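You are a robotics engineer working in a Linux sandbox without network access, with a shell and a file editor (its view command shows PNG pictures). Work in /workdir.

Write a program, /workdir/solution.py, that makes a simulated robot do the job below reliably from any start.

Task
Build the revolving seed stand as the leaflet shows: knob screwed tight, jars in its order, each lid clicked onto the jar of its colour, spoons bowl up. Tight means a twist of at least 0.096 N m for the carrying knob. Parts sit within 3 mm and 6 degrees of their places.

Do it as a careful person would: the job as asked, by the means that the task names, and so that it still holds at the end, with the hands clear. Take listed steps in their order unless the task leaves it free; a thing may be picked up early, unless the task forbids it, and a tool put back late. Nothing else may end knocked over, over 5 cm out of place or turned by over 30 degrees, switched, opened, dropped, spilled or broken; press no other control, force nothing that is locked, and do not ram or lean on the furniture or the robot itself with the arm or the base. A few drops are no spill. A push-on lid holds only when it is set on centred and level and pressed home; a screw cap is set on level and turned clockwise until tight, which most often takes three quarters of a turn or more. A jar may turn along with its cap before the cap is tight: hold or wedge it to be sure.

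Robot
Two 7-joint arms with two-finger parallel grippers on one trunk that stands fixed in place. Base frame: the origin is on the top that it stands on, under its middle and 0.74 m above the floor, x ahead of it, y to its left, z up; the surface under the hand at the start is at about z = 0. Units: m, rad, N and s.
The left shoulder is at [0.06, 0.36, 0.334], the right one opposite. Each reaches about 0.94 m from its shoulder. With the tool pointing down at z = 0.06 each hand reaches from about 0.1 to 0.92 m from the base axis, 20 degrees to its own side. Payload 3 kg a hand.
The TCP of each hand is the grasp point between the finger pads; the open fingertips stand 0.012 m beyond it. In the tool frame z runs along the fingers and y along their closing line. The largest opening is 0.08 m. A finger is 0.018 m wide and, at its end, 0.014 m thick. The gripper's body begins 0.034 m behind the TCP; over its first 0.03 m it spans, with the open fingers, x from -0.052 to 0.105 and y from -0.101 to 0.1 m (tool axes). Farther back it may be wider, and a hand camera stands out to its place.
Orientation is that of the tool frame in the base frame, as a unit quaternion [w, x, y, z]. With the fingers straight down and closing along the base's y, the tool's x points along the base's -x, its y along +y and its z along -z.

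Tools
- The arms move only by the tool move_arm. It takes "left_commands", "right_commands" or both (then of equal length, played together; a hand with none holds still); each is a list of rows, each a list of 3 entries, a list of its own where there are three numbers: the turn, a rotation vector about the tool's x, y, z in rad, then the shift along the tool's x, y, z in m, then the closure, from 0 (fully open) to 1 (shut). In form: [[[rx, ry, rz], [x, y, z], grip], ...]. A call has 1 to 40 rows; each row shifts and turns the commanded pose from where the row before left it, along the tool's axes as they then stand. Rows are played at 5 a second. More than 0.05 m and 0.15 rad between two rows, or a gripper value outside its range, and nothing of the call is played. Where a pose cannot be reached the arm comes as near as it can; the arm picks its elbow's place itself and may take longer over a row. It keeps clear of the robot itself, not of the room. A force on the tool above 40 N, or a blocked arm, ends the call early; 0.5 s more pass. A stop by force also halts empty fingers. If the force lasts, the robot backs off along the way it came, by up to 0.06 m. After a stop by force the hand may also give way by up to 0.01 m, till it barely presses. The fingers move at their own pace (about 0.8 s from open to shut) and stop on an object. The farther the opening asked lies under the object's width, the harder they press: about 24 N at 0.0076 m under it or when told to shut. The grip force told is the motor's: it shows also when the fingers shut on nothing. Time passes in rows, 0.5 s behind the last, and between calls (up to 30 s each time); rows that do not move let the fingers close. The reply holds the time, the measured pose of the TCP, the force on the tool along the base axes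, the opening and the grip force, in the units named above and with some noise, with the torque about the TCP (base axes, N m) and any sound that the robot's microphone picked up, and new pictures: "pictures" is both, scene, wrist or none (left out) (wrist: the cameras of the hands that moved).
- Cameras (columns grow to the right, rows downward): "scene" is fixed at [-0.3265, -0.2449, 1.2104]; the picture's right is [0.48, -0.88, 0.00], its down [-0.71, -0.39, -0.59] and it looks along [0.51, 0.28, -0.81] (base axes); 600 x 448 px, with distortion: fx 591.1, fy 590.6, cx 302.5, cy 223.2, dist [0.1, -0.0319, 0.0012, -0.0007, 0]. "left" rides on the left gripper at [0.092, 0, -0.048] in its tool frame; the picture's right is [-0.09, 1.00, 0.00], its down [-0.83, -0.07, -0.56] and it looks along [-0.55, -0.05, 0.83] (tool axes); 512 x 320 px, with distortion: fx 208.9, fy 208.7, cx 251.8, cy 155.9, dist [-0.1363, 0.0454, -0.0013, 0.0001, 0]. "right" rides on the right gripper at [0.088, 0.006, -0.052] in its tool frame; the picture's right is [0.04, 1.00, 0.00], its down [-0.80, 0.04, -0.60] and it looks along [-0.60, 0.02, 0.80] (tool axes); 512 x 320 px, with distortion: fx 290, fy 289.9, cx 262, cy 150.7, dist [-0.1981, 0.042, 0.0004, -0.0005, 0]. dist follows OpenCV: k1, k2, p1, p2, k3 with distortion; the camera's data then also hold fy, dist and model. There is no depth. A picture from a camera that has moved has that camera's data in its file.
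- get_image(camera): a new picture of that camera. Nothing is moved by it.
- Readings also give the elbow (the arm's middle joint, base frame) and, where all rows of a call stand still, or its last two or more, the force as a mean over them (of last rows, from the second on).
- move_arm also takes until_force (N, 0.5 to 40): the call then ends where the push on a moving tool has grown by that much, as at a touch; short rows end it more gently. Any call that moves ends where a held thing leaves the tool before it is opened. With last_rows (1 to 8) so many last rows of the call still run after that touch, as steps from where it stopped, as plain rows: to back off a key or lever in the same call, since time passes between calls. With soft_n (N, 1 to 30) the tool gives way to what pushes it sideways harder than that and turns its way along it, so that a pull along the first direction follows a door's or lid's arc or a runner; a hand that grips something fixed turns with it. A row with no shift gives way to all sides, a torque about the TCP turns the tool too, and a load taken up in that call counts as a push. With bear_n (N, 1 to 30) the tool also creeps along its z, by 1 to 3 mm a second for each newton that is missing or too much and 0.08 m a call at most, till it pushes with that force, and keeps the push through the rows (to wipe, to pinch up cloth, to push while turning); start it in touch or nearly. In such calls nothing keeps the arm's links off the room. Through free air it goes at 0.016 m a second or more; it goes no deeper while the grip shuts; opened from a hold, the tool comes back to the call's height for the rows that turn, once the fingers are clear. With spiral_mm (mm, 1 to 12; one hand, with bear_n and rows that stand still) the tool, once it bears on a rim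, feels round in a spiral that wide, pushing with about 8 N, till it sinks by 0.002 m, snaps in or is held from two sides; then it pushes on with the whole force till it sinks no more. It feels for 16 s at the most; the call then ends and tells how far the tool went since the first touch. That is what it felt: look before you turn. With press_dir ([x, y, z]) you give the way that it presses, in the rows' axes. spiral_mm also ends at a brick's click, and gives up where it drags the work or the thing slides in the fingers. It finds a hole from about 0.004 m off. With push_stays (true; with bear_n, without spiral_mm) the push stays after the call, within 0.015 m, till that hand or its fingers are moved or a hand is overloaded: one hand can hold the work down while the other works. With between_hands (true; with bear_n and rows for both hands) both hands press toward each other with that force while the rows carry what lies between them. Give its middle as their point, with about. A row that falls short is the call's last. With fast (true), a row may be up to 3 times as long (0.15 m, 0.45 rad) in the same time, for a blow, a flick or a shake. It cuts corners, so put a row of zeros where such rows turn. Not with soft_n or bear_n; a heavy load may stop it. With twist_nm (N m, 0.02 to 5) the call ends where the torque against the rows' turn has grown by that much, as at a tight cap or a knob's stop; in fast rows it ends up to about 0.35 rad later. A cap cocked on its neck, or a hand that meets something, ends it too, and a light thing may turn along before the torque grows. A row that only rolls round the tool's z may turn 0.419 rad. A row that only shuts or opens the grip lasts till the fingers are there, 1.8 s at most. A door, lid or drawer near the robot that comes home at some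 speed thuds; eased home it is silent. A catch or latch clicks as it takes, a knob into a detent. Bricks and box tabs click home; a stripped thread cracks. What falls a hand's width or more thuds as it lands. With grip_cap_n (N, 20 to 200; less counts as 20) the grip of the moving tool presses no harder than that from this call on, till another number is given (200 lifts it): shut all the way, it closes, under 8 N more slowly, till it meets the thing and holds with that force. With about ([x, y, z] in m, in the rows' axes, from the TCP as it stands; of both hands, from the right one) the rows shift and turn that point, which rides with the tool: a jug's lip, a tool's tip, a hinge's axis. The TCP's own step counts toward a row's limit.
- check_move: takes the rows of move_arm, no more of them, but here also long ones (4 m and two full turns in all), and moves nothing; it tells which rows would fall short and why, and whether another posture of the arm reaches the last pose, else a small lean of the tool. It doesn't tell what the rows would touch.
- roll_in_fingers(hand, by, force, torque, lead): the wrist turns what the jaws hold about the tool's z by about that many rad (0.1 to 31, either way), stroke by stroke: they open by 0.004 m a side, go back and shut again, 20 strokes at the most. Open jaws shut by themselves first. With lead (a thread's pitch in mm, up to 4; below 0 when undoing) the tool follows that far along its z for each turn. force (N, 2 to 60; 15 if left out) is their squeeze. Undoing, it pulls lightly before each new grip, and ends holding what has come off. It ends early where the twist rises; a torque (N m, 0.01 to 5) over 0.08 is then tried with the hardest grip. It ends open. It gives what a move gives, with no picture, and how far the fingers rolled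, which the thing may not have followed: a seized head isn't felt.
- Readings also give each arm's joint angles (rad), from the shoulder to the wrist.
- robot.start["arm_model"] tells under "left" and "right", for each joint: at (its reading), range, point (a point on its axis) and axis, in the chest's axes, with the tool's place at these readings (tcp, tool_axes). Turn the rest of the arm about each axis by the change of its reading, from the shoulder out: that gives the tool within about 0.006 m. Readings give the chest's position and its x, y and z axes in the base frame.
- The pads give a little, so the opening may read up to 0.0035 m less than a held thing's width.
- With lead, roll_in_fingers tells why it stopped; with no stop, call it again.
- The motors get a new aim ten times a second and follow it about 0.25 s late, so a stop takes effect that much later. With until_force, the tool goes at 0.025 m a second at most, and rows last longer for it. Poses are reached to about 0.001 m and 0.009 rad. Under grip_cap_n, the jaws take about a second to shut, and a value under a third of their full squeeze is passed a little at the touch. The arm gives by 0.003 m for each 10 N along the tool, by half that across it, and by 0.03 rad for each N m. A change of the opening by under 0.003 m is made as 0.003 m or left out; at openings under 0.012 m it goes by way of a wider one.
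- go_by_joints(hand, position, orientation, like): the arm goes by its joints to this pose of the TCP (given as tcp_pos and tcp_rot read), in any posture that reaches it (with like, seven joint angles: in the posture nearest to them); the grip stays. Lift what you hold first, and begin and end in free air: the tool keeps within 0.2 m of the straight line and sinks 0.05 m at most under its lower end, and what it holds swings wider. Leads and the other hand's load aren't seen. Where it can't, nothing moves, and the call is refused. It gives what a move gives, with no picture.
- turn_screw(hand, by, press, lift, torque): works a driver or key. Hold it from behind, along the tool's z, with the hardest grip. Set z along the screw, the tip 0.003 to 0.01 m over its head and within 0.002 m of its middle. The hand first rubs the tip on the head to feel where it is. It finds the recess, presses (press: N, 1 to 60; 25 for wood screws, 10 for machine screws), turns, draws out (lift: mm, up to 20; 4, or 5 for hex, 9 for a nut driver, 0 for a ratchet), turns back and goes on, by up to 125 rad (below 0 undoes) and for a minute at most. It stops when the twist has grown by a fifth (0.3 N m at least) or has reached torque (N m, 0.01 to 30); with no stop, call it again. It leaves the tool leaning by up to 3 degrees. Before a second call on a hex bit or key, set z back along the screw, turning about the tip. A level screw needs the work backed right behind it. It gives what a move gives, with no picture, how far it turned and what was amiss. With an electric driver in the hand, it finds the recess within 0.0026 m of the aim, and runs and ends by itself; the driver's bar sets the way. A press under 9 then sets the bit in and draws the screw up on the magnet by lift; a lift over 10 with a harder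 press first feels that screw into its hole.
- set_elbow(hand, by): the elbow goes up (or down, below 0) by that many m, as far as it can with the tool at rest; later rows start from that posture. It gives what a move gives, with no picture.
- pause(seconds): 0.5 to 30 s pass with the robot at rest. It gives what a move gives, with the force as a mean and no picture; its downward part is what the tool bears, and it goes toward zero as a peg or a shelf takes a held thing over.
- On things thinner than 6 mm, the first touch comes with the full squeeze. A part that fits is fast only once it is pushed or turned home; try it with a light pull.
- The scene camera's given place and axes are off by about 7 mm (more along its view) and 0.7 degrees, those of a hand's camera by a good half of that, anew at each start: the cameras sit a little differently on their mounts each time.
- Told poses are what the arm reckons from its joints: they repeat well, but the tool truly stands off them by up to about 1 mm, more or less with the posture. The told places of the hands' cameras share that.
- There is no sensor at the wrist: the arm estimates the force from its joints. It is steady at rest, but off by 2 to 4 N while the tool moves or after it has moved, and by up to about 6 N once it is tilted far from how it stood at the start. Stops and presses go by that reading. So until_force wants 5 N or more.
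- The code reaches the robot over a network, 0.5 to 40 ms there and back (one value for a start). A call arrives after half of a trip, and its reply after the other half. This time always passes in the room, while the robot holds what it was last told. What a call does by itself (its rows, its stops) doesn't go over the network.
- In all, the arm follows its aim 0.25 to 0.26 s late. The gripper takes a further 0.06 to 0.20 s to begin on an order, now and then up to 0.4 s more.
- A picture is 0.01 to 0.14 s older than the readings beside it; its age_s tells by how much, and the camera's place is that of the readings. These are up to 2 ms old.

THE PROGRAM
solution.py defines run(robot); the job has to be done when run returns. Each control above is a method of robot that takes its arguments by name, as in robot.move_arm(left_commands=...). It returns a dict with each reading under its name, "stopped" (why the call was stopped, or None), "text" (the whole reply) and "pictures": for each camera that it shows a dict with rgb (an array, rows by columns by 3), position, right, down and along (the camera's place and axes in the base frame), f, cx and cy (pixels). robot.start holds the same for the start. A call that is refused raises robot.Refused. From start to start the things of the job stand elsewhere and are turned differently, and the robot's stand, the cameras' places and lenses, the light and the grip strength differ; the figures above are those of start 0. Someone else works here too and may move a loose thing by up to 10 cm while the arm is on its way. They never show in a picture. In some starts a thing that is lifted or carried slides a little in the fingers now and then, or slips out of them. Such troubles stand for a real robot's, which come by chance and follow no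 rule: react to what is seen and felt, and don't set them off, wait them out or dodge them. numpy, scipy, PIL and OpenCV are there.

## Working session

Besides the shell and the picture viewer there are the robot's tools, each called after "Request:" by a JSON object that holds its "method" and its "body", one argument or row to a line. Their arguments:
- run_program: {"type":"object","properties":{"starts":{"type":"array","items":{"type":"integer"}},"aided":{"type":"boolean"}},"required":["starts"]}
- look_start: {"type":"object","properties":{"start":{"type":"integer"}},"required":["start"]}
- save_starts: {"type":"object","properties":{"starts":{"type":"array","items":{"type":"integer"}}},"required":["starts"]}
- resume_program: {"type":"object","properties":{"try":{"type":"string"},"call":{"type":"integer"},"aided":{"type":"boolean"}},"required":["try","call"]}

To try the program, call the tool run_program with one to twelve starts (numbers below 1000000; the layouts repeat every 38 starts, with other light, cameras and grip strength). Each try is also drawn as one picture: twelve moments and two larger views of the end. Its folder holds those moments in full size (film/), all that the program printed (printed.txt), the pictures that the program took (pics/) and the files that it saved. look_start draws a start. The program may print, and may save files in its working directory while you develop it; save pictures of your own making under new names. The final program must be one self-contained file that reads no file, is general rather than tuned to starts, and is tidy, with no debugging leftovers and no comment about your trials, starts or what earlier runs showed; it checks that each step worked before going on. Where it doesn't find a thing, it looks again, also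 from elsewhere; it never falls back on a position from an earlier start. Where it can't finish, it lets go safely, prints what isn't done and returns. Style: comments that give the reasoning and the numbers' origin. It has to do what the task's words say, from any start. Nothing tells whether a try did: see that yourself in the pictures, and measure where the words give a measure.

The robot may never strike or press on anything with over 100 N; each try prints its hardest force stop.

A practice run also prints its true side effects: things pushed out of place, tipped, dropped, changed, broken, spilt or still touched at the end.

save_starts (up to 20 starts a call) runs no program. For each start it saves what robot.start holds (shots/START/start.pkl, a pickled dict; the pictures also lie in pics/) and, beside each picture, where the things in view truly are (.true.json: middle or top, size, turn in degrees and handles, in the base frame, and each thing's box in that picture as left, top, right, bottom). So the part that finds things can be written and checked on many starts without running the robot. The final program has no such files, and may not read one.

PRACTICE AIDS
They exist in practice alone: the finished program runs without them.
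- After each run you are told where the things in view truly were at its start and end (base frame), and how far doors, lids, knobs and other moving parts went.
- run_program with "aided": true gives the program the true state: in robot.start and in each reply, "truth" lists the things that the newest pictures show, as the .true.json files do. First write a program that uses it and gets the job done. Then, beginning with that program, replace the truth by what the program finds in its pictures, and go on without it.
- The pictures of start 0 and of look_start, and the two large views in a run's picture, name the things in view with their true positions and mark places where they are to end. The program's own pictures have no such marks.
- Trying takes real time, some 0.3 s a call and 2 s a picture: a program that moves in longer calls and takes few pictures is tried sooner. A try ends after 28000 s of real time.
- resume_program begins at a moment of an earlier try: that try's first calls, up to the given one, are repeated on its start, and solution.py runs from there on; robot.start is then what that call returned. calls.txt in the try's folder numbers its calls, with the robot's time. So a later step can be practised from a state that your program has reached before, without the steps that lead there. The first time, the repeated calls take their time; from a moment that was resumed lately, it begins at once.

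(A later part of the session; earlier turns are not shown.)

```bash
cd /workdir && cat dev/p3_arm.py dev/p4_plan.py
```

```text
# ---------------------------------------------------------------------------------------------
# The arms
# ---------------------------------------------------------------------------------------------

HOVER = 60  # the fingertips wait this far over a grip, clear of the part


def hand_balls(opening):
    """The hand as balls (x, y, z, radius) in the tool frame, from the gripper's data sheet."""
    half = opening / 2
    # Fingers: 18 wide, 14 thick at the pads and flaring out to 27 above them.
    balls = [(x, side * (half + y), z, 0) for side in (-1, 1) for x in (-9, 0, 9)
             for y, z in ((0, 12), (14, 12), (14, -4), (21, -13), (27, -22))]
    # Palm, from 34 behind the TCP; the box on its -x side; the camera on its +x side.
    balls += [(x, y, -42, 8) for x in (-13, 0, 13) for y in np.linspace(-96, 96, 15)]
    balls += [(0, y, -68, 26) for y in np.linspace(-80, 80, 7)]
    balls += [(x, y, -50, 5) for x in (-35, -49) for y in (-13, 0, 13)]
    balls += [(x, y, z, 14) for x, z in ((84, -64), (102, -58)) for y in (-14, 14)]
    # The column up to the wrist.
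    balls += [(0, 0, z, 52) for z in (-105, -150, -200, -240)] + [(70, 0, -95, 25)]
    return np.array(balls, float)


class Kinematics:
    """The arm's joints from robot.start["arm_model"], to rank poses before check_move is asked."""

    FREE = [0, 1, 3, 4, 5, 6]  # joint 3 stays at 0, the elbow-up posture that the arm prefers

    def __init__(self, model, chest):
        self.rest = np.array(model["at"])
        self.low, self.high = np.array(model["range"]).T
        self.points = (np.array(model["point"]) + chest) * 1000
        self.axes = unit(np.array(model["axis"]))
        self.tcp = (np.array(model["tcp"]) + chest) * 1000
        self.tool = np.array(model["tool_axes"]).T
        self.shoulder = self.points[0]

    def bearing(self, places):
        reach = np.asarray(places)[..., :2] - self.shoulder[:2]
        return np.arctan2(reach[..., 1], reach[..., 0])

    def forward(self, joints):
        rotation, shift, points, axes = np.eye(3)[None], np.zeros((len(joints), 3)), [], []
        for point, axis, change in zip(self.points, self.axes, (joints - self.rest).T):
            points.append(rotation @ point + shift)
            rotation = rotation @ turn(np.outer(change, axis))
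            axes.append(rotation @ axis)
            shift = points[-1] - rotation @ point
        return (rotation @ self.tcp + shift, rotation @ self.tool,
                np.stack(points, 1), np.stack(axes, 1))

    def solve(self, poses):
        """Joint angles, their least distance to a limit (-1: out of reach) and the joints' places."""
        poses = np.atleast_2d(poses)
        goal, bearing = tool_axes(poses), self.bearing(poses)
        # Newton steps from a half-bent arm that already faces the goal and has its wrist rolled.
        joints = np.tile([0.0, 0.1, 0.0, 2.2, 0.0, 0.9, 0.0], (len(poses), 1))
        joints[:, 0] = bearing * self.axes[0, 2]
        joints[:, 6] = (bearing - poses[:, 3]) * self.axes[0, 2]
        for _ in range(12):
            tcp, tool, points, axes = self.forward(joints)
            twist = Rotation.from_matrix(goal @ tool.transpose(0, 2, 1)).as_rotvec()
            error = np.c_[(poses[:, :3] - tcp) / 300, twist]
            rows = np.dstack([np.cross(axes, tcp[:, None] - points) / 300, axes])[:, self.FREE]
            step = np.linalg.solve(rows @ rows.transpose(0, 2, 1) + 0.002 * np.eye(6),
                                   rows @ error[..., None])[..., 0]
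            joints[:, self.FREE] += step / np.maximum(1, 2 * abs(step).max(1, keepdims=True))
        slack = np.minimum(joints - self.low, self.high - joints).min(1)
        return joints, np.where(np.linalg.norm(error, axis=1) < 0.003, slack, -1), points


class Arm:
    """One arm. It keeps the commanded pose, since the rows of move_arm are steps from that."""

    def __init__(self, robot, side, room):
        self.robot, self.side, self.room = robot, side, room
        self.kin = Kinematics(robot.start["arm_model"][side], robot.start["chest position"])
        room.shoulders.append(self.kin.shoulder)
        self.outward = np.sign(self.kin.shoulder[1])
        self.mount = np.zeros(6)  # correction of the camera's told place and axes
        self.table = -5.0  # the table's height as this arm reckons it, until it is felt
        self.calibrated = False
        self.heard = ""
        self.load = self.in_hand = None  # the Thing in the fingers, and its pose in the tool frame
        self.read(robot.start)
        self.aim, self.aim_axes, self.opening = self.tcp, self.axes, self.width

    def read(self, reply):
        self.text = reply["text"]
        self.heard += " ".join(line for line in self.text.splitlines() if "heard" in line)
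        self.tcp = np.array(reply[self.side + "_tcp_pos"]) * 1000 - self.table * UP
        self.axes = Rotation.from_quat(np.roll(reply[self.side + "_tcp_rot"], -1)).as_matrix()
        self.joints = np.array(reply[self.side + "_joint angles"])
        self.width = reply[self.side + "_gripper_width"] * 1000
        self.push = reply[self.side + "_contact_force"][2]
        self.twist = reply[self.side + "_ft_torque"][2]
        if self.load is not None:
            self.load.become(replace(self.in_hand).move(self.tcp, self.axes, 0))

    def hold(self, thing):
        self.load, self.in_hand = thing, replace(thing).move(-self.tcp, self.axes.T, self.tcp)

    def view(self):
        return View(self, self.robot.get_image(camera=self.side)["pictures"][self.side])

    def trust_reading(self, share):
        """Draw the reckoned command toward the reading."""
        self.aim = self.aim + share * (self.tcp - self.aim)
        self.aim_axes = self.aim_axes @ turn(share * turn_between(self.aim_axes, self.axes))

    @property
    def pose(self):
        """The commanded pose; its yaw is unwound by the wrist's roll, which spans over a half turn."""
        rough = self.kin.bearing(self.aim) - self.joints[6] * self.kin.axes[0, 2]
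        closing, along = self.aim_axes[:, 1], self.aim_axes[:, 2]
        yaw = rough + wrap(np.arctan2(-closing[0], closing[1]) - rough)
        return np.r_[self.aim, yaw, np.arctan2(-along @ heading(yaw), -along[2])]

    def polar(self, pose):
        """(radius, bearing, z, yaw against the bearing, lean) about the shoulder."""
        bearing = self.kin.bearing(pose)
        return np.array([apart(pose, self.kin.shoulder), bearing, pose[2], pose[3] - bearing, pose[4]])

    def from_polar(self, radius, bearing, z, yaw, lean):
        return np.r_[(self.kin.shoulder + radius * heading(bearing))[:2], z, yaw + bearing, lean]

    def poses(self, place, yaws, lean):
        """Poses at one place, their yaws unwound toward the middle of the wrist's roll."""
        middle = self.kin.bearing(place) - (self.kin.low[6] + self.kin.high[6]) / 2 * self.kin.axes[0, 2]
        return np.array([np.r_[place, middle + wrap(yaw - middle), lean] for yaw in yaws])

    # -- moves --------------------------------------------------------------------------------

    def steps(self, poses):
        """The turn and shift from each pose to the next, in the tool's axes."""
        place, axes = self.aim, self.aim_axes
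        for pose, next_axes in zip(poses, tool_axes(poses)):
            yield turn_between(axes, next_axes), (pose[:3] - place) @ axes
            place, axes = pose[:3], next_axes

    def rows(self, steps):
        closure = float(np.clip(1 - self.opening / 80, 0, 1))
        return {self.side + "_commands": [[rotation.tolist(), (shift / 1000).tolist(), closure]
                                          for rotation, shift in steps]}

    def send(self, rows, pushing=False, **options):
        """One call of move_arm. True if a touch or twist that was asked for ended it."""
        reply = self.robot.move_arm(**rows, **options)
        self.read(reply)
        why = reply["stopped"] or ("out of reach" if "out of reach" in self.text else "")
        if "row's line" in why or "bear_n" in options:
            self.aim = at_height(self.aim, self.tcp[2])
        if "row's line" not in why:
            # Each stop puts the reckoning off by a millimetre or so; free moves make up for that.
            self.trust_reading(1 if why or "spiral_mm" in options else 0 if pushing else 0.3)
        # Even a slow touch on something hard can jolt the reading past the force limit.
        if why and "asked" not in why and not ("its limit" in why and "until_force" in options):
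            raise Setback(f"the {self.side} arm {why.split(';')[0]}")
        return bool(why)

    def play(self, poses, **options):
        """Move through poses, one a row."""
        for part in np.array_split(np.array(poses), -(-len(poses) // 40)):
            rows = self.rows(self.steps(part))
            self.aim, self.aim_axes = part[-1, :3], tool_axes(part[-1])
            if self.send(rows, **options):
                return True
        return False

    def line(self, goal, step=15.0, **options):
        """Straight move, at most `step` mm and 0.14 rad a row (a row may turn 0.15)."""
        start = self.pose
        count = max(np.linalg.norm(goal[:3] - start[:3]) / step, np.hypot(*(goal - start)[3:]) / 0.13)
        return self.play(np.linspace(start, goal, int(count) + 2)[1:], **options)

    def rest(self, count=1, **options):
        return self.send(self.rows([(0 * UP, 0 * UP)] * count), pushing=True, **options)

    def grip(self, opening, **options):
        self.opening = opening
        self.rest(**options)

    def settle(self, target, point=0 * UP):
        """Bring a point of the tool frame right to a target. The joints stick, so that the tool
        stops up to 1.5 mm off its aim; the aim is moved on by most of what is missing."""
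        for _ in range(4):
            miss = target - self.tcp - self.axes @ point
            if np.linalg.norm(miss * [1, 1, 0.5]) < 0.6:
                break
            self.line(self.pose + np.r_[0.7 * miss, 0, 0], 5)

    def sink(self, by, force, step=5.0):
        """Straight down; True if a touch ended it."""
        return self.line(raised(self.pose, -by), step, until_force=force)

    # -- planning -----------------------------------------------------------------------------

    def sweep(self, corners, step):
        """Poses along corners given in polar form: arcs about the shoulder keep the elbow's bend."""
        poses = []
        for a, b in zip(corners, corners[1:]):
            radius, bearing, z, yaw, lean = b - a
            length = np.linalg.norm([radius, bearing * max(a[0], b[0]), z * (2 if z < 0 else 1)])
            count = max(length, np.hypot(yaw + bearing, lean) * max(step / 0.13, 110)) / step
            poses += [self.from_polar(*p) for p in np.linspace(a, b, int(np.ceil(count)) + 1)[1:]]
        return np.array(poses or [self.from_polar(*corners[-1])])

    def clearance(self, poses, opening, skip=(), load=()):
        """For each pose: the slack of the joints, and the gap from hand, wrist and load to the room."""
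        poses = np.atleast_2d(poses)
        _, slack, joints = self.kin.solve(poses)
        hand = hand_balls(opening)
        centres = [poses[:, None, :3] + hand[:, :3] @ tool_axes(poses).transpose(0, 2, 1)]
        # The wrist and the lower forearm, about 130 mm thick with their housings.
        centres += [(joints[:, 4] + share * (joints[:, 3] - joints[:, 4]))[:, None]
                    for share in (0, 0.2, 0.4)]
        centres += [poses[:, None, :3] + np.reshape(load, (-1, 3))]
        radii = np.r_[hand[:, 3], [70] * 3, np.zeros(len(load))]
        centres = np.concatenate(centres, 1)
        over_table = np.where(radii > 0, centres[..., 2], np.inf)  # only the fingers come close to it
        return slack, (np.minimum(self.room.gap(centres, skip), over_table) - radii).min(1)

    def rate(self, poses, opening, skip=(), swing=(0,)):
        """What it costs to come down to each pose and swing there; infinite where that can't be done."""
        changes = np.array([[0, 0, 0, yaw, 0] for yaw in swing] + [[0, 0, 90, 0, 0]])
        slack, gap = np.reshape(self.clearance((poses + changes[:, None]).reshape(-1, 5), opening, skip),
                                (2, len(changes), -1)).min(1)
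        stretch = (np.linalg.norm(poses[:, :2] - self.kin.shoulder[:2], axis=1) - 450) / 250
        cost = 0.15 / slack.clip(0.01) + 12 / gap.clip(1, 30) + stretch ** 2 + 0.1 * abs(poses[:, 3] - self.pose[3])
        return np.where((slack > 0.04) & (gap > 2.5), cost, np.inf)

    def load_points(self):
        """The underside of what is carried, from the TCP, as a disc that covers any turn of it."""
        if self.load is None:
            return ()
        reach = (self.load.shape.mesh[:, ::4] @ self.load.axes.T + self.load.place - self.tcp).reshape(-1, 3)
        radius = np.linalg.norm(reach[:, :2], axis=1).max()
        depth = max(-reach[:, 2].min(), np.linalg.norm(self.in_hand.place))
        return np.concatenate([share * radius * AROUND[::2] - depth * UP for share in (0.3, 0.65, 1)])

    def route(self, goal, then=()):
        """The lowest clear way to a pose from which the poses `then` are in reach too, or None."""
        start, end = self.polar(self.pose), self.polar(goal)
        skip, load, asked = [self.load], self.load_points(), 0
        lowest = max(start[2], end[2])
        for z in [lowest] + [z for z in (110, 140, 175, 215, 260, 320, 380) if z > lowest + 10]:
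            a, b = at_height(start, z), at_height(end, z)
            # Either straight on, or with all turning done in the roomy middle of the arm's reach.
            middle = np.r_[450, np.clip((a[1] + b[1]) / 2, -0.7, 0.7), z]
            ends = self.clearance([self.from_polar(*a), self.from_polar(*b)], self.opening, skip, load)
            for via in ([], [np.r_[middle, a[3], a[4] / 2], np.r_[middle, b[3], b[4] / 2]]):
                slack, gap = self.clearance(self.sweep([a, *via, b], 15), self.opening, skip, load)
                if slack.min() < 0 or gap.min() < np.clip(ends[1].min() - 2, 2, 15):
                    continue
                corners = [start, a, *via, b, end]
                poses = self.sweep(corners, 45)
                poses = [*poses[::-(len(poses) // 30 + 1)][::-1], *then]
                verdict = self.robot.check_move(**self.rows(self.steps(poses)))["text"]
                if "fall short" not in verdict:
                    return corners
                asked += 1
                if asked == 3 or "no clear posture" in verdict:
                    return None
        return None

    def reaches(self, pose):
        """Whether the robot's own check lets the hand come down to a pose."""
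        return self.route(raised(pose, HOVER), [pose]) is not None

    def travel(self, goal):
        corners = self.route(goal)
        if corners is None:
            raise NoWay(f"the {self.side} arm finds no clear way")
        self.play(self.sweep(corners, 45 if self.load is None else 30))

    def park(self):
        """High and swung out to its own side, where it leaves the table to the other arm."""
        goal = self.from_polar(280, 0.6 * self.outward, 380, 0, 0)
        if np.linalg.norm(goal[:3] - self.aim) > 5:
            self.travel(goal)



# ---------------------------------------------------------------------------------------------
# Choosing grips and places
# ---------------------------------------------------------------------------------------------

ANY_YAW = np.arange(24) * np.pi / 12
SWING = 0.28  # a tight ring is worked down by turning it this far to either side
STROKE = 2.1  # the knob is turned so far with each grip
WIDE, NARROW = 18, 9  # how far the fingers open beyond a part's width: on the table, and on the stand


@dataclass
class Way:
    """How a part is taken, and where it is let go."""
    cost: float
    part: Thing
    arm: Arm
    pick: np.ndarray
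    width: float
    upright: float  # the hand's lean at which the part is upright
    drop: np.ndarray = None
    to_seat: bool = False


def cheapest(ways):
    return sorted((way for way in ways if np.isfinite(way.cost)), key=lambda way: way.cost)


def best_pose(arm, poses, costs, ask):
    """The cheapest pose and its cost; with ask, the cheapest that the robot's own check allows too."""
    for index in np.argsort(costs)[:6]:
        if np.isfinite(costs[index]) and (not ask or arm.reaches(poses[index])):
            return costs[index], poses[index]
    return np.inf, poses[0]


@contextmanager
def supposed(thing, **changes):
    """Plan as if a thing were otherwise."""
    real = vars(thing).copy()
    vars(thing).update(changes)
    yield
    vars(thing).update(real)


def grip_height(part, lean):
    """The TCP over a part's origin; the fingertips' lowest corner stays 1.5 mm clear."""
    return max(part.handling.grip, part.handling.floor + 1.5 + 12 * np.cos(lean) + 9 * abs(np.sin(lean)))


class Planner:
    def __init__(self, room, arms):
        self.room, self.arms = room, arms

    def grips(self, part, skip=()):
        """The best way to take a part for each arm and lean."""
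        width = part.handling.width
        if part.lying:
            # With the pads across it, leaning the hand the other way stands it up. Past these leans
            # the gripper's box or its camera would meet the table. End to end it can only be shifted.
            yaw, head = np.arctan2(part.axes[1, 2], part.axes[0, 2]), at_height(part.along(47), 15.8)
            kinds = [(head, [yaw], lean, width, lean - part.tilt) for lean in (0.82, 0.74, 0.36, 0, -0.36)]
            kinds += [(head, [yaw + np.pi], lean, width, lean + part.tilt) for lean in (-0.44, -0.3, 0, 0.36, 0.72)]
            kinds += [(at_height(part.middle, 15.8), [yaw - np.pi / 2, yaw + np.pi / 2], lean,
                       part.shape.height, np.inf) for lean in (0, 0.36, -0.36)]
        else:
            kinds = [(part.along(grip_height(part, lean)), ANY_YAW, lean, width, lean) for lean in Handling.leans]
        for arm, (place, yaws, lean, width, upright) in itertools.product(self.arms, kinds):
            poses = arm.poses(place, yaws, lean)
            costs = arm.rate(poses, width + WIDE, [part, *skip]) + 0.5 * (not arm.calibrated)
            if part.shape is SPOON:  # its bowl goes between the fingers best when it is flat to them
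                costs += 8 * np.sin(poses[:, 3] - part.yaw) ** 2
            cost, pose = best_pose(arm, poses, costs, ask=not skip)
            if np.isfinite(cost):
                yield Way(cost, part, arm, pose, width, upright)

    def seating(self, arm, part, lean, skip=()):
        """The best pose that holds a part in its seat, and its cost."""
        room, ask = self.room, not skip
        if part in room.column:
            yaws, skip = ANY_YAW, [*room.column, *skip]
            swing = np.linspace(0, -STROKE, 7) if part is room.knob else (-SWING, 0, SWING)
        else:  # the fingers have room only if they close across the spoke
            yaws, swing = room.spoke(part) + np.add.outer([0, np.pi], [0, -0.15, 0.15]).ravel(), (0,)
            skip = [part, room.plate, *room.jars, *skip]
        poses = arm.poses(room.seat(part) + grip_height(part, lean) * UP, yaws, lean)
        return best_pose(arm, poses, arm.rate(poses, part.handling.width + NARROW, skip, swing), ask)

    def to_seat(self, part):
        """The ways to take a part straight to its seat, the best first. An upright hand is preferred."""
        found = []
        for way in self.grips(part):
            if way.upright in part.handling.leans:
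                cost, drop = self.seating(way.arm, part, way.upright)
                found.append(replace(way, cost=way.cost + cost + 5 * abs(way.upright), drop=drop, to_seat=True))
        return cheapest(found)

    @staticmethod
    def to_spot(grips, spot, stand_up):
        found = []
        for way in grips:
            z, lean = (way.part.handling.grip, way.upright) if stand_up else way.pick[[2, 4]]
            if abs(lean) < 1.25:
                drops = way.arm.poses(at_height(spot, z), ANY_YAW, lean)
                found += [replace(way, cost=way.cost + cost + 2 * abs(lean), drop=drop)
                          for drop, cost in zip(drops, way.arm.rate(drops, way.width + WIDE, [way.part]))]
        return cheapest(found)

    def free_spots(self, part):
        """Bare places on the table between the arms: roomy ones first, and of those the nearer."""
        room, radius = self.room, 45 if part.lying else part.shape.radius
        gap = room.gap(TABLE + 3 * UP, [part]) - radius
        reach = np.array([np.linalg.norm((TABLE - shoulder)[..., :2], axis=2) for shoulder in room.shoulders])
        way = np.linalg.norm(TABLE - part.place, axis=2)
        usable = (gap > 12) & (TABLE[..., 0] > 180) & (abs(TABLE[..., 1]) < 400) & (reach.min(0) > 320) & (way > 25)
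        if part is not room.foot:
            gap = np.minimum(gap, np.linalg.norm(TABLE - room.foot.place, axis=2) - 125 - radius)
        chart = usable * (gap > 0) * (300 + gap.clip(0, 80) - 0.08 * way - 0.3 * (reach.max(0) - 600).clip(0)
                                      - 0.6 * (300 - TABLE[..., 0]).clip(0))
        return [spot for spot in peaks(chart, 14, 40) if chart[(TABLE == spot).all(2)][0] > 0]

    def site_is_good(self):
        """Whether the whole stand can be built where the foot is, however the plate ends up turned."""
        room, loose = self.room, self.room.parts[1:]

        def served(part):
            return any(np.isfinite(self.seating(arm, part, part.handling.leans[0], loose)[0]) for arm in self.arms)

        good = room.gap(room.foot.place + 30 * UP, room.parts) > 85 and all(map(served, room.column[1:]))
        for yaw in ANY_YAW[::2]:
            with supposed(room.plate, place=room.foot.place, axes=turn(yaw * UP)):
                good = good and served(room.spoons[0])
        return good and not any(map(self.is_in_the_way, room.spoons))

    def can_go_on(self, part, next_up):
        if part is self.room.foot:
            return self.site_is_good()
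        if part.lying:
            return any(self.to_spot(self.grips(part), part.middle, stand_up=True))
        return any(self.to_seat(part) if next_up else self.grips(part))

    def relays(self, part, next_up=False):
        """The ways to put a part on a free spot from which it can go on: upright, or else better turned."""
        grips = list(self.grips(part))
        spots = self.free_spots(part) if grips and part.shape is not SPOON else []
        for stand_up, spot in itertools.product((True, False) if part.lying else (False,), spots):
            for way in self.to_spot(grips, spot, stand_up)[:8 if part.lying and not stand_up else 2]:
                rotation = tool_axes(way.drop) @ tool_axes(way.pick).T
                then = replace(part).move(way.drop[:3] - way.pick[:3], rotation, way.pick[:3])
                with supposed(part, place=then.place, axes=then.axes):
                    good = self.can_go_on(part, next_up)
                if good and way.arm.reaches(way.drop):
                    yield way

    def is_in_the_way(self, part):
        """Whether the finished stand would stand on a part, or leave no room to take it."""
        room = self.room
        with supposed(room.foot, shape=FINISHED):
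            return part.place is not None and (apart(part.middle, room.foot.place) < 105
                                               or not any(self.grips(part, room.parts[1:])))

    def in_seat(self, part):
        """The ways to take hold of a part again that has stopped short of home."""
        found = []
        for arm, lean in itertools.product(self.arms, part.handling.leans):
            cost, drop = self.seating(arm, part, lean)
            pick = np.r_[part.along(grip_height(part, lean)), drop[3:]]
            found.append(Way(cost + 5 * abs(lean), part, arm, pick, part.handling.width, lean, drop, True))
        return cheapest(found)

    def ways(self, part, next_up=True):
        """Straight to its seat if that can be done; else by a free spot; else a neighbour goes first."""
        def own_ways():
            return itertools.chain(self.to_seat(part) if next_up else (), self.relays(part, next_up))

        yield from own_ways()
        neighbours = self.room.solids([part, *self.room.spoons, *self.room.built])
        for other in sorted(neighbours, key=lambda other: apart(other.place, part.place))[:4]:
            with supposed(other, place=None):
                helps = any(own_ways())
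            if helps:
                yield from self.relays(other)
```

```bash
cd /workdir && cat dev/p5_job.py
```

```text
# ---------------------------------------------------------------------------------------------
# The job
# ---------------------------------------------------------------------------------------------

TOUCH = 7  # N; the force reading wanders by up to 4 N in a move
HOME = 1.8  # a part this near to its seat's height is home; the task allows 3 mm
MOST_ATTEMPTS, MOST_STEPS = 14, 50


class Builder:
    def __init__(self, robot):
        self.room = Room()
        self.arms = [Arm(robot, side, self.room) for side in ("left", "right")]
        self.planner = Planner(self.room, self.arms)
        self.way = None  # the way of the part that is in hand

    # -- looking ------------------------------------------------------------------------------

    def sweep_views(self, stations):
        """Pictures from high up, with the hands drawn in; stations are (swing toward the middle, lean)."""
        views = []
        for arm, other in itertools.permutations(self.arms):
            other.park()
            arm.opening = 20  # nearly shut, the fingers hide least
            for swing, lean in stations:
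                with suppress(NoWay):
                    arm.travel(arm.from_polar(280, -swing * arm.outward, 380, 0, lean))
                    views.append(arm.view())
        return views

    def survey(self, attempt):
        """Find everything anew, from other places at each attempt."""
        room, off, views = self.room, (0, 0.15, -0.15)[attempt % 3], []
        if room.leaflet.place is None:
            # Until the wall is known, the hands only rise, draw in and stay upright.
            for arm in self.arms:
                start = arm.polar(arm.pose)
                arm.play(arm.sweep([start, at_height(start, 390), np.r_[280, start[1], 390, start[3:]]], 40))
            views += self.sweep_views([(0.8 + off, 0), (0.3 + off, 0), (-0.3, 0)])
            room.find_leaflet(views)
        upright = [(0.5 - off, 0.1), (-0.5, 0.3)] * (not views)
        views += self.sweep_views([(1.35 + off, 0.45), (0.75 + off, 0.45), (0.1 + off, 0.45), *upright])
        if room.built:
            room.find_stand(views)
        room.find_all(views, [arm for arm in self.arms if not arm.calibrated])

    def calibrate(self, arm):
        """Feel the table's height, then set the camera right on the foot and what lies about it."""
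        room = self.room
        for spot in self.planner.free_spots(replace(room.sleeve, place=room.foot.place)):
            poses = arm.poses(at_height(spot, 12), ANY_YAW, 0)
            costs = arm.rate(poses, 20)
            if np.isfinite(costs.min()):
                break
        else:
            raise Setback("there is no bare spot at which to feel the table")
        arm.opening = 20
        pose = poses[costs.argmin()]
        arm.travel(raised(pose, HOVER))
        if arm.sink(HOVER - 14, TOUCH) or not arm.sink(30, TOUCH, step=1.2):
            raise Setback("the table isn't where it was seen")
        error = arm.tcp[2] - 12  # the fingertips stand 12 mm beyond the TCP
        arm.table, arm.aim = arm.table + error, arm.aim - error * UP
        arm.line(raised(pose, HOVER))
        arm.opening, views = 80, []
        # An error of the mount turns with the hand, while the things stay: that tells them apart.
        for yaw, z in ((-1.6, 170), (0, 230), (1.6, 170), (3.0, 200), (0, 150)):
            with suppress(NoWay):
                arm.travel(arm.poses(at_height(room.foot.place, z), [arm.kin.bearing(room.foot.place) + yaw], 0)[0])
                views.append(arm.view())
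        column = [thing for thing in room.column if thing in room.built or thing is room.foot]
        groups = [column] + [[thing] for thing in room.solids([*room.built, room.foot, *room.spoons])]
        fit(groups, views, ON_TABLE, room.screens, [arm], reaches=(10, 8, 5, 3, 2, 1.5, 1.5))
        arm.calibrated = True

    def views_from(self, arm, pose, aside):
        """Pictures from both sides of a pose, which see round whatever hides the middle."""
        views = []
        for side in (1, -1):
            with suppress(NoWay):
                arm.travel(pose + np.r_[side * aside * heading(pose[3] + np.pi / 2), 0, 0])
                views.append(arm.view())
        arm.travel(pose)
        return views if len(views) == 2 else views + [arm.view()]

    def see_stand(self, views):
        if self.room.see_stand(views) < SEEN:
            raise Setback("the stand isn't where it was")

    def see_part(self, part, views):
        before = replace(part)
        turns = either_way(0.3, 0.1) if part.lying else either_way(part.shape.period / 2, 0.1)
        search([part], views, level_grid((0, 0), 9, 1.5), turns, self.room.screens, part.middle)
        fit([[part]], views, IN_SEAT if part.shape is SPOON else ON_TABLE, self.room.screens)
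        if search([part], views, others=self.room.screens) < SEEN:
            part.become(before)
            raise Setback(f"the {part.name} isn't where it was")

    def see_load(self, arm):
        """Look how the part sits in the fingers now, as it may have slid."""
        part, view = arm.load, arm.view()
        if abs(arm.width - self.way.width) > 3.5:
            raise Setback(f"the {part.name} isn't in the fingers")
        grip = Thing("grip", Shape(), arm.tcp, turn(arm.pose[3] * UP))
        fit([[grip, part]], [view], IN_HAND, self.room.screens, reaches=(9, 6, 4, 3, 2, 1.5))
        if search([part], [view], others=self.room.screens) < 0.2:
            raise Setback(f"the {part.name} sits badly in the fingers")
        arm.hold(part)
        return view

    # -- taking and leaving -------------------------------------------------------------------

    def take(self, way):
        arm, part, self.way = way.arm, way.part, way
        arm.opening = min(way.width + (NARROW if self.room.is_started(part) else WIDE), 80)
        hover, before = raised(way.pick, HOVER), replace(part)
        if part.shape in (SPOON, KNOB):  # one picture tells little about how far off a slim thing is
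            self.see_part(part, self.views_from(arm, hover, 35))
        else:
            arm.travel(hover)
            self.see_part(part, [arm.view()])
        way.pick[:2] = (part.place + part.axes @ before.local(way.pick[:3]))[:2]
        if part.lying:
            way.pick[3] += turn_between(np.eye(3), part.axes @ before.axes.T)[2]
        arm.line(raised(way.pick, HOVER - 10))
        if arm.sink(HOVER - 10, TOUCH) and arm.tcp[2] > way.pick[2] + 1.5:
            raise Setback(f"the hand met something on its way to the {part.name}")
        arm.settle(way.pick[:3])
        arm.grip(0)
        if abs(arm.width - way.width) > 3:
            raise Setback(f"the fingers missed the {part.name}")
        # The pads have centred it and set it square to themselves.
        closing, axis = arm.axes[:, 1], part.axes[:, 2]
        if np.isfinite(way.upright):
            pinched = part.along(part.local(arm.tcp)[2])
            part.move(closing * (closing @ (arm.tcp - pinched)), turn(np.cross(closing, axis) * (closing @ axis)), pinched)
        arm.hold(part)

    def lift(self, arm):
        arm.line(raised(arm.pose, 35), 6)
        self.see_load(arm)

    def let_go(self, arm, by):
        arm.load = None
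        arm.grip(min(arm.width + by, 80))
        arm.line(raised(arm.pose, HOVER), 12)

    def set_down(self, arm, pose):
        part = arm.load
        arm.travel(raised(pose, 35))
        arm.settle(raised(pose, 35)[:3])
        if not arm.sink(30, TOUCH):
            arm.sink(10, TOUCH, step=1.5)
        self.let_go(arm, WIDE)
        part.come_to_rest()

    # -- fitting ------------------------------------------------------------------------------

    def start(self, arm, part, pose):
        """Bring a part that is in hand into the mouth of its seat."""
        room, entry = self.room, part.handling.entry
        top = max(thing.along(thing.shape.height)[2] for thing in room.built)
        hover = raised(pose, top + 12 - part.handling.home)
        if part in (room.dish, room.plate):  # these hide the stand, which was seen just before
            arm.travel(hover)
        else:
            self.see_stand(self.views_from(arm, hover, 50))
        cost, pose = self.planner.seating(arm, part, pose[4])
        if np.isinf(cost):
            raise Setback(f"the {part.name}'s seat has moved out of reach")
        arm.travel(at_height(pose, hover[2]))
        for gap in (12, 3):
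            # Lean the hand by as much as the part has swung in the fingers.
            pose = arm.pose + np.r_[0, 0, 0, 0, np.cross(part.axes[:, 2], UP) @ arm.axes[:, 1]]
            pose[:3] = at_height(room.seat(part), entry + gap) - tool_axes(pose) @ arm.in_hand.place
            if arm.line(pose, 5, until_force=TOUCH):
                raise Setback(f"the {part.name} met something over its seat")
            if gap > 3:
                self.see_load(arm)
        arm.settle(at_height(room.seat(part), entry + 3), arm.in_hand.place)
        if arm.sink(part.place[2] - entry + 6, TOUCH, step=1.2) and not room.is_started(part):
            arm.rest(10, bear_n=7, spiral_mm=4, press_dir=(-UP @ arm.aim_axes).tolist())
        if not room.is_started(part):
            raise Setback(f"the {part.name} didn't go in")

    def lower(self, arm, part):
        """Take a part down to its seat; a ring that sits tight is worked down by turning it to and fro."""
        home = part.handling.home
        if part.place[2] > home + 6:
            arm.sink(part.place[2] - home - 4, 10, step=3)
        if part.place[2] > home + 0.5:
            arm.sink(part.place[2] - home + 1.5, TOUCH, step=1.2)
        yaw, stuck = arm.pose[3], 0
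        for side in itertools.cycle((1, -1)):
            before = part.place[2]
            if before < home + 0.5 or stuck == 3 or part not in self.room.column:
                break
            # The arm gives 0.3 mm for each newton, so an aim 9.5 mm under the tool is a push of 32 N.
            z = max(arm.aim[2] - 3, arm.tcp[2] - 9.5)
            arm.line(np.r_[arm.aim[:2], z, yaw + side * SWING, arm.pose[4]], pushing=True)
            stuck = stuck + 1 if part.place[2] > before - 0.3 and (arm.push > 22 or before < home + HOME) else 0
        arm.line(at_height(arm.pose, arm.tcp[2]))

    def click(self, arm, lid):
        """Press a lid on, 5 N harder at each step, until it is heard to snap."""
        while arm.tcp[2] - arm.aim[2] < 9.5 and lid.place[2] > lid.handling.home - 6:
            arm.line(raised(arm.pose, -1.5), pushing=True)
            if "snap" in arm.heard:
                break
        arm.line(raised(arm.pose, lid.handling.home - lid.place[2] + arm.tcp[2] - arm.aim[2]), 3)
        if "snap" not in arm.heard:
            raise Setback(f"the {lid.name} didn't click")

    def screw(self, arm, knob):
        """Turn the knob down stroke by stroke, until it bears a twist well over the 0.096 N m asked.

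        The torque reading drifts by about 0.1 N m while the arm moves, so the twist is taken at
        rest, as what the reading loses when the fingers open.
        """
        yaw, home, proofs = arm.pose[3], knob.handling.home, 0
        arm.grip(0, grip_cap_n=30)  # the pads then slip before the thread is harmed
        for _ in range(34):  # the thread takes 6 turns; the rest is for it to catch
            goal = np.r_[arm.aim[:2], arm.tcp[2] - 1, yaw - STROKE, 0]
            if knob.place[2] > home + 4.5:  # it is pressed on until the thread has surely caught
                arm.line(goal, pushing=True, bear_n=8)
            elif arm.line(goal, pushing=True, twist_nm=0.2):
                arm.line(arm.pose - [0, 0, 0, 0.12, 0], pushing=True)
            loaded, axis = arm.twist, arm.tcp
            arm.load = None
            arm.grip(knob.handling.width + NARROW)
            twist = abs(loaded - arm.twist)
            proofs = proofs + 1 if twist > 0.13 and knob.place[2] < home + 4.5 else 0
            if proofs == 2:
                arm.rest(grip_cap_n=200)
                print(f"The knob is tight: it bore {twist:.2f} N m.")
                return
            arm.line(np.r_[axis, yaw, 0])
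            arm.settle(axis)
            arm.grip(0)
            if abs(arm.width - knob.handling.width) > 3:
                raise Setback("the knob has left the spindle")
            arm.hold(knob)
        raise Setback("the knob doesn't get tight")

    def drive_home(self, arm, part):
        room = self.room
        (self.screw if part is room.knob else self.click if part in room.lids else self.lower)(arm, part)
        self.let_go(arm, NARROW)
        arm.opening = 80
        views = self.views_from(arm, at_height(arm.pose, max(arm.aim[2], 150)), 50)
        if not room.see_on_seat(part, views):
            raise Setback(f"the {part.name} isn't seen on the stand")
        self.see_stand(views)
        if np.linalg.norm(part.place - room.seat(part)) > 3:
            raise Setback(f"the {part.name} isn't home")
        if part in room.column:
            part.place, part.axes = room.seat(part), turn(part.yaw * UP)
        room.built.append(part)

    # -- the steps ----------------------------------------------------------------------------

    def carry_out(self, ways):
        way = next(iter(ways), None)
        if way is None:
            raise Setback(f"no hand can go on with the {self.room.next_part.name}")
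        arm, part = way.arm, way.part
        if not arm.calibrated:
            self.calibrate(arm)
        if way.to_seat and part in (self.room.dish, self.room.plate):
            arm.opening = 80
            self.see_stand(self.views_from(arm, at_height(way.drop, 150), 50))
        self.take(way)
        if not way.to_seat:
            self.lift(arm)
            self.set_down(arm, way.drop)
            self.see_part(part, [arm.view()])
            return
        if not self.room.is_started(part):
            self.lift(arm)
            arm.heard = ""
            self.start(arm, part, way.drop)
        self.drive_home(arm, part)

    def advance(self):
        """Do the next thing that the leaflet's next step needs."""
        room, planner, part = self.room, self.planner, self.room.next_part
        if part.place is None:
            raise Setback(f"the {part.name} wasn't found")
        for arm in self.arms:
            arm.park()
        if part is not room.foot:
            self.carry_out(planner.in_seat(part) if room.is_started(part) else planner.ways(part))
        elif not planner.site_is_good():
            self.carry_out(planner.ways(part, next_up=False))
        elif crowding := [other for other in room.parts[3:] if planner.is_in_the_way(other)]:
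            self.carry_out(planner.ways(crowding[0], next_up=False))
        else:
            room.built.append(part)

    def withdraw(self):
        """Empty the hands safely and lift them."""
        for arm in self.arms:
            if arm.load is not None and arm.width > self.way.width - 4 and not self.room.is_started(arm.load):
                with suppress(Setback):
                    arm.line(raised(arm.pose, 30), 6)
                    self.set_down(arm, self.way.pick)
            if arm.opening == 0:
                self.let_go(arm, NARROW)
            if arm.aim[2] < 180:
                arm.line(at_height(arm.pose, 180))
            arm.opening = 80

    def build(self, troubles):
        steps = iter(range(MOST_STEPS))
        for attempt in range(MOST_ATTEMPTS):
            try:
                self.withdraw()
                self.survey(attempt)
                for _ in steps:
                    if self.room.next_part is None:
                        break
                    self.advance()
                return
            except troubles as trouble:
                print(f"Setback: {trouble}.")


def run(robot):
    builder, troubles = Builder(robot), (Setback, robot.Refused)
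    builder.build(troubles)
    for last_move in (builder.withdraw, *(arm.park for arm in builder.arms)):
        with suppress(*troubles):
            last_move()
    left = [part.name for part in builder.room.parts if part not in builder.room.built]
    print("Not done: " + ", ".join(left) if left else "The stand is built.")
```

```bash
cd /workdir && cat dev/hooks.py dev/ed.py; cat v/lg.sh v/ev.sh; cat v/show.py; cat v/off.py; cat v/crop.py; ls runs; nproc; free -g
```

```text
# ======================= development hooks (not part of the final program) =======================
import pickle,time,traceback,functools
np.set_printoptions(precision=2,suppress=True,linewidth=250)
_D=dict(n=0,pics=[],truth={},clock=0,depth=0,B=None)
def LOG(*a):
    with open('log.txt','a') as f: print(f"{_D['n']:4d} {_D['clock']:6.1f}"+' '*_D['depth'],*a,file=f)
_print=print
def print(*a,**k):
    if 'file' not in k: LOG('PRINT',*a); a=[a[0][:70]]
    _print(*a,**k)
_NAMES={'iron stand foot':'foot','thrust bearing':'bearing','turning dish':'dish','spacer sleeve':'sleeve','jar plate':'plate','carrying knob':'knob','seed spoon':'spoon','steel canister lid':'canister'}
def _tn(n): return _NAMES.get(n,n.replace('seed ','').replace('jar lid','lid'))
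def _cmp(t):
    if t.place is None: return f'{t.name}:None'
    T=_D['truth'].get('spoon' if t.shape is SPOON else t.name); s=f'{t.name}{t.place.round(1)}t{np.degrees(t.tilt):.1f}'
    if not T: return s
    u=min(T,key=lambda u:apart(np.array(u['centre'])*1000,t.middle)); e=t.middle+_D['arm'].table*UP-np.array(u['centre'])*1000
    return s+f" err{e.round(1)}T{u['tilt']}"
class _Robot:
    def __init__(s,r): s.r=r; s.start=r.start; s.Refused=r.Refused
    def __getattr__(s,name):
        def call(**k):
            r=getattr(s.r,name)(**k); _D['n']+=1; _D['clock']=r.get('clock',_D['clock'])
            if name=='get_image':
                g={}
                for t in r.get('truth') or []: g.setdefault(_tn(t['name']),[]).append(t)
                _D['truth'].update(g); _D['last']=r.get('truth')
            if name=='check_move' and 'short' in r['text']: LOG('check',r['text'][:260].replace('\n',' '))
            if name=='move_arm':
                h='left' if 'left_commands' in k else 'right'; o={a:b for a,b in k.items() if 'commands' not in a and a!='press_dir'}
                x=' | '.join(l[:200] for l in r['text'].split('\n') if not l.startswith(('stops so far','clock','left_','right_','chest','left joints','right joints'))).replace("the force on the tool changed by as much as was asked; the commanded pose now lies on the row's line, as far along as the tool got",'touch')
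                LOG('.',h[0],len(k[h+'_commands']),o or '',(np.array(r[h+'_tcp_pos'])*1000).round(1),'F',np.array(r[h+'_contact_force']).round(0),'M',r[h+'_ft_torque'][2],'w',round(r[h+'_gripper_width']*1000,1),r[h+'_gripper_force'],x)
            return r
        return call
def _wrap(cls,name,after=None,before=None):
    f=getattr(cls,name)
    @functools.wraps(f)
    def g(self,*a,**k):
        if before: LOG('>',name,before(self,*a,**k))
        _D['depth']+=1
        try: r=f(self,*a,**k)
        except Setback as e:
            if not getattr(e,'told',0): e.told=1; LOG('!',name,e,'score',_D.get('score'),_D.get('who'))
            raise
        finally: _D['depth']-=1
        if after: LOG('<',name,after(self,r,*a,**k))
        return r
    setattr(cls,name,g)
_search=search
def search(g,*a,**k):
    r=_search(g,*a,**k); _D['score']=round(float(r),2)
    if len(g[-1].shape.profile): _D['who']=_cmp(g[-1])
    return r
_view=Arm.view
def _v(a):
    _D['arm']=a; v=_view(a); p=dict(v.picture); rm=a.room
    p.update(hand=a.side,tcp=a.tcp+a.table*UP,axes=a.axes,w=a.width,truth=_D.get('last'),n=_D['n'],mount=a.mount,table=a.table,load=a.load and a.load.name,built=[t.name for t in rm.built],things={t.name:(t.place,t.axes) for t in rm.parts+[rm.leaflet,rm.wall,rm.block]})
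    _D['pics'].append(p); LOG('. pic',len(_D['pics'])-1); return v
Arm.view=_v
_wrap(Room,'find_leaflet',lambda s,r,v:(s.leaflet.place,round(np.degrees(s.leaflet.yaw)),s.clockwise,'wall',s.leaflet.local(s.wall.place),round(np.degrees(s.wall.yaw)),_D['score']))
_wrap(Room,'find_all',lambda s,r,*a:' '.join(c for c in (_cmp(t) for t in s.parts) if 'err' not in c or max(abs(float(x)) for x in c.split('err[')[1].split(']')[0].split()[:2])>4))
_wrap(Room,'see_stand',lambda s,r,*a,**k:f'{r:.2f} '+_cmp(s.foot)+(f' plate yaw {np.degrees(s.plate.yaw):.1f} t{np.degrees(s.plate.tilt):.1f} {s.plate.place-s.foot.place}' if s.plate in s.built else ''))
_wrap(Builder,'calibrate',lambda s,r,a:(a.side,round(a.table,2),a.mount*[1,1,1,1e3,1e3,1e3]),lambda s,a:a.mount*[1,1,1,1e3,1e3,1e3])
_wrap(Builder,'see_part',lambda s,r,p,v:f"{_D['score']} "+_cmp(p))
_wrap(Builder,'see_load',lambda s,r,a:f"{_D['score']} {a.in_hand.place} {a.in_hand.axes[:,2]} "+_cmp(a.load),lambda s,a:f'{a.in_hand.place} {a.in_hand.axes[:,2]}')
_wrap(Builder,'take',None,lambda s,w:f'=== {w.part.name} {w.arm.side} {w.pick.round(1)} -> {w.drop.round(1)} seat={w.to_seat}')
_wrap(Room,'see_on_seat',lambda s,r,*a:f"{r} {_D['score']} {_D['who']}")
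_wrap(Builder,'start',lambda s,r,a,p,*x:f'miss {(p.place-s.room.seat(p)).round(1)}')
for _n in ('lower','click','screw'): _wrap(Builder,_n,lambda s,r,a,p:f'felt {p.place[2]-p.handling.home:.1f}')
for _n in ('set_down','advance','drive_home','survey'): _wrap(Builder,_n)
_init=Builder.__init__
def _i(s,r): _init(s,r); _D['B']=s
Builder.__init__=_i
_run=run
def run(robot):
    try: _run(_Robot(robot))
    except BaseException: LOG('! CRASH',traceback.format_exc()); raise
    finally: LOG('< cpu',round(time.process_time())); pickle.dump(_D['pics'],open('log.pkl','wb'))
def sub(f,a,b):
    f='/workdir/dev/'+f+'.py'; s=open(f).read(); assert s.count(a)==1,(s.count(a),a); open(f,'w').write(s.replace(a,b))
def span(f,a,b,new):
    """replace from a up to (not including) b"""
    f='/workdir/dev/'+f+'.py'; s=open(f).read(); assert s.count(a)==1,(s.count(a),a); i=s.index(a); j=s.index(b,i+1) if b else len(s); open(f,'w').write(s[:i]+new+s[j:])
# lg.sh run start [from to]
f=/workdir/runs/$1_start$2/log.txt
if [ -z "$3" ]; then grep -E '===| ! |felt|see_on_seat|cpu|find_all .' $f | sed 's/  */ /g; s/> take //; s/ seat=True//' | cut -c1-170; elif [ -z "$4" ]; then grep -v '^ *[0-9]* *[0-9.]* *[.>] ' $f | sed 's/  */ /g'| cut -c1-190;  else awk -v a=$3 -v b=$4 '$1>=a && $1<=b' $f | sed "s/  */ /g; s/'until_force': /uf/"| cut -c1-200; fi
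# events with context: ev.sh run start [ctx]
sed "s/  */ /g; s/'until_force': /uf/; s/; the commanded.*//; s/ (right hand)//; s/ (left hand)//" /workdir/runs/$1_start$2/log.txt | grep -v -E "wasn't found| pic | check " | grep -B${3:-4} ' ! ' | cut -c1-200
# show.py run start i j k ... -> /tmp/s.png with believed outlines
exec(open('/workdir/v/off.py').read())
def load(run,st): return pickle.load(open(f'/workdir/runs/{run}_start{st}/log.pkl','rb'))
def state(L,i,j=None):
    j=min(i+2,len(L)-1) if j is None else j
    R=Room(); R.shoulders=SH; p=L[j]
    for t in R.parts+[R.leaflet,R.wall,R.block]: t.place,t.axes=p['things'][t.name]
    R.built=[t for t in R.parts if t.name in p['built']]; R.clockwise=True
    return R
def view(L,i,j=None):
    p=L[i]; q=p if j is None else L[j]; a=FA(p['hand'],q['table']); a.mount=q['mount']; return views_of([p],{p['hand']:a})[0]
if __name__=='__main__' and len(sys.argv)>3 and sys.argv[0].endswith('show.py'):
    L=load(*sys.argv[1:3]); ims=[]
    for s in sys.argv[3:]:
        i=int(s.split(':')[0]); R=state(L,i,int(s.split(':')[1]) if ':' in s else i)
        im=draw(view(L,i),R.solids(),2,R.screens).copy(); cv2.putText(im,s,(10,30),0,1,(0,255,0),2); ims.append(im)
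    cv2.imwrite('/tmp/s.png',mont(ims,2 if len(ims)<5 else 3,.85 if len(ims)<5 else .6))
import pickle,time,sys,os
sys.path.insert(0,'/workdir/v')
for f in ('p1_base','p2_things','p2_vision','p2_room','p3_arm'): exec(compile(open(f'/workdir/dev/{f}.py').read(),f'/workdir/dev/{f}.py','exec'))
from mont import mont
np.set_printoptions(precision=2,suppress=True,linewidth=200)
class FA:
    def __init__(s,side,table=-5.): s.side=side; s.mount=np.zeros(6); s.table=table
def views_of(L,arms):
    out=[]
    for p in L:
        a=arms[p['hand']]
        if isinstance(p['tcp'],tuple): a.tcp,a.axes,a.width=p['tcp'][0]*1000-a.table*UP,p['tcp'][1],p.get('w',.08)*1000
        else: a.tcp,a.axes,a.width=p['tcp']-a.table*UP,p['axes'],p['w']
        out.append(View(a,p))
    return out
NAMES={'iron stand foot':'foot','thrust bearing':'bearing','turning dish':'dish','spacer sleeve':'sleeve','jar plate':'plate','carrying knob':'knob','seed spoon':'spoon','steel canister lid':'canister'}
def tname(n): return NAMES.get(n,n.replace('seed ','').replace('jar lid','lid'))
def draw(view,things,k=2,others=()):
    im=cv2.resize(view.picture['rgb'][...,::-1],None,fx=k,fy=k,interpolation=cv2.INTER_CUBIC); im[cv2.resize(view.clear,None,fx=k,fy=k)<.5,0]=160
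    for t in things:
        if t.place is None: continue
        P,n=view.outline([t],[o for o in others if o is not t])
        for q in (view.project(P).clip(-99,999)+.5)*k-.5: cv2.circle(im,(int(q[0]*8),int(q[1]*8)),5,(0,0,255),-1,cv2.LINE_AA,3)
    return im[::-1,::-1]
SH=[np.array([60,360,334.]),np.array([60,-360,334.])]
# crop.py run start x y z first last [half]  -> crops about a place
exec(open('/workdir/v/show.py').read().split("if __name__")[0])
def crops(L,P,idx,half=45,n=6,things=None):
    o=[]
    for i in idx:
        v=view(L,i); q=v.project(np.array([P],float))[0]
        if sample(v.clear,q[None])[0,0]<1: continue
        im=v.picture['rgb'][...,::-1] if things is None else draw(v,things,1)[::-1,::-1]
        o.append((np.linalg.norm(v.eye-P)/L[i]['f'],cv2.resize(cv2.getRectSubPix(np.ascontiguousarray(im),(2*half,2*half),tuple(q)),(270,270),interpolation=cv2.INTER_CUBIC)[::-1,::-1]))
    return [x[1] for x in sorted(o,key=lambda x:x[0])[:n]]
003_start15
004_start15
005_start15
006_start15
007_start15
008_start15
009_start15
010_start15
011_start0
011_start12
011_start4
012_start15
013_start15
014_start15
015_start15
016_start15
017_start15
018_start15
019_start15
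020_start15
021_start15
022_start0
022_start13
022_start22
022_start3
022_start32
022_start37
022_start4
022_start7
023_start15
023_start7
024_start1
024_start15
024_start7
025_start1
025_start15
025_start7
026_start7
027_start0
027_start1
027_start5
027_start7
2
               total        used        free      shared  buff/cache   available
Mem:               3           0           3           0           0           3
Swap:              0           0           0
```

```bash
cd /workdir && export OMP_NUM_THREADS=1 && sh v/lg.sh 027 0 | head -40; grep -n "pic" runs/027_start0/log.txt | tail -1; grep -A12 "=== pink jar" runs/027_start0/log.txt | cut -c1-150 | head -30
```

```text
 78 96.8 === pink jar left [471.8 119.6 57. 0.3 0. ] -> [318. -45. 57. 0.5 0. ] seat=False
 88 108.5 ! set_down the left arm stopped in row 5 (left hand): the held thing left the tool score 0.59 pink jar[470.9 119.8 34.6]t0.2 err[ 0. -0.1 -0.1]T0
 122 136.8 < find_all pink jar:None
 152 179.2 === bearing right [269.1 126.7 16.5 3.4 0.7] -> [357.3 124.4 32.8 1.8 0.7]
 203 245.2 < lower felt -0.8
 213 252.2 < see_on_seat True 0.71 bearing[358.2 126.3 17.9]t0.6 err[-0.8 1.3 1.3]T2
 228 266.6 === dish left [358.1 541.6 19.9 -1. 0.7] -> [358. 125.7 46.4 1.6 0.7]
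 250 296.7 < lower felt -0.5
 260 303.2 < see_on_seat True 0.69 dish[358.3 124.8 28.8]t0.4 err[0.2 0.9 2.1]T1
 278 307.4 === sleeve left [208.2 -25.9 15. 0.5 0. ] -> [358.4 125.6 59.5 -0.3 0. ]
 306 343.5 < lower felt 0.3
 316 350.9 < see_on_seat True 0.7 sleeve[357.8 125.6 44. ]t1.6 err[-0. 0.5 -0.2]T0
 338 363.3 === plate left [366.6 348.9 19.4 0.3 0.4] -> [358.5 124.8 79. -0.5 0.4]
 361 388.0 < lower felt 0.4
 371 395.2 < see_on_seat True 0.6 plate[358.8 124.6 60.6]t0.5 err[-0.1 -0.4 1.9]T0
 410 402.6 === knob left [495. 320.9 15.8 2.1 0.8] -> [300. -78. 48. -2.4 -0.7] seat=False
 444 446.4 === knob left [299.7 -79.8 48. 0. 0. ] -> [358.7 124.9 127.8 0.5 0. ]
 580 691.3 < screw felt -1.3
 590 697.3 < see_on_seat True 0.73 knob[358.5 124.9 80. ]t0.1 err[ 0.5 -0.1 0.1]T0
 607 702.8 === green jar right [288.8 238.8 57. -0.3 0. ] -> [379.9 87.3 86.3 -0.9 0. ]
 635 742.4 < lower felt 0.5
 645 748.9 < see_on_seat True 0.62 green jar[378.4 89.2 29.9]t1.2 err[-0.2 0.8 0.2]T1
 645 748.9 ! advance the pink jar wasn't found score 0.65 knob[358. 125.9 80.4]t0.1 err[0. 0.8 0.6]T0
 680 785.4 < see_on_seat False 0.56 pink jar[311.8 129.3 19.1]t3.0 err[-205.5 69.8 29.4]T90
 680 785.4 < find_all pink jar:None
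 680 785.4 ! advance the pink jar wasn't found score 0.15 spoon 3[600.6 224.8 8. ]t0.8 err[171.9 199.2 0.4]T2
 714 823.3 < see_on_seat False 0.74 pink jar[312.9 127.5 15.6]t1.6 err[-204.8 68.7 25.9]T90
 714 823.3 < find_all pink jar:None
 714 823.3 ! advance the pink jar wasn't found score 0.1 spoon 3[559.7 121.3 8. ]t0.8 err[130. 96.3 0.4]T2
 748 858.8 < see_on_seat False 0.52 pink jar[311.1 130.7 21.2]t3.3 err[-206.1 71.1 31.5]T90
 748 858.8 < find_all pink jar:None
 748 858.8 ! advance the pink jar wasn't found score 0.05 spoon 3[600. 223.7 8. ]t0.3 err[170.8 198.5 0.4]T2
 750 869.2 < cpu 73
589: 748  858.8  . pic 110
  78   96.8  > take === pink jar left [471.8 119.6  57.    0.3   0. ] -> [318.  -45.   57.    0.5   0. ] seat=False
  80  100.0   . l 8  [470.9 119.2 116.9] F [ 0. -2.  0.] M 0.03 w 59.0 0.0 
  81  100.0   . pic 17
  81  100.0   < see_part 0.48 pink jar[471.7 119.1  -0. ]t0.0 err[-0.3  0.1  0.3]T0
  82  100.8   . l 1  [471.5 119.8 107.2] F [-0. -3. -0.] M 0.03 w 59.0 0.0 
  83  103.6   . l 11 {'until_force': 7} [472.  119.7  57.6] F [ 2. -2.  1.] M 0.02 w 59.0 0.1 
  84  105.2   . l 1  [472.  119.6  57.8] F [ 1. -2.  1.] M 0.03 w 40.3 23.7 
  85  106.9  . l 6  [471.3 119.9  92.6] F [ 2. -1. -1.] M 0.08 w 40.3 23.7 
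  85  106.9  > see_load [ 0.65  0.   57.53] [-0. -0. -1.]
  86  106.9   . pic 18
  86  106.9  < see_load 0.59 [ 0.58  0.17 57.7 ] [-0.01 -0.   -1.  ] pink jar[470.9 119.8  34.6]t0.2 err[ 0.  -0.1 -0.1]T0
  88  108.5   . l 23  [446.9  98.9 176.4] F [ 0. -1. -0.] M 0.07 w 0.0 18.1 heard: thud | stopped in row 5 (left hand): the held thing left the tool; 
  88  108.5   ! set_down the left arm stopped in row 5 (left hand): the held thing left the tool score 0.59 pink jar[470.9 119.8  34.6]t0.2 err[ 0.  -
```

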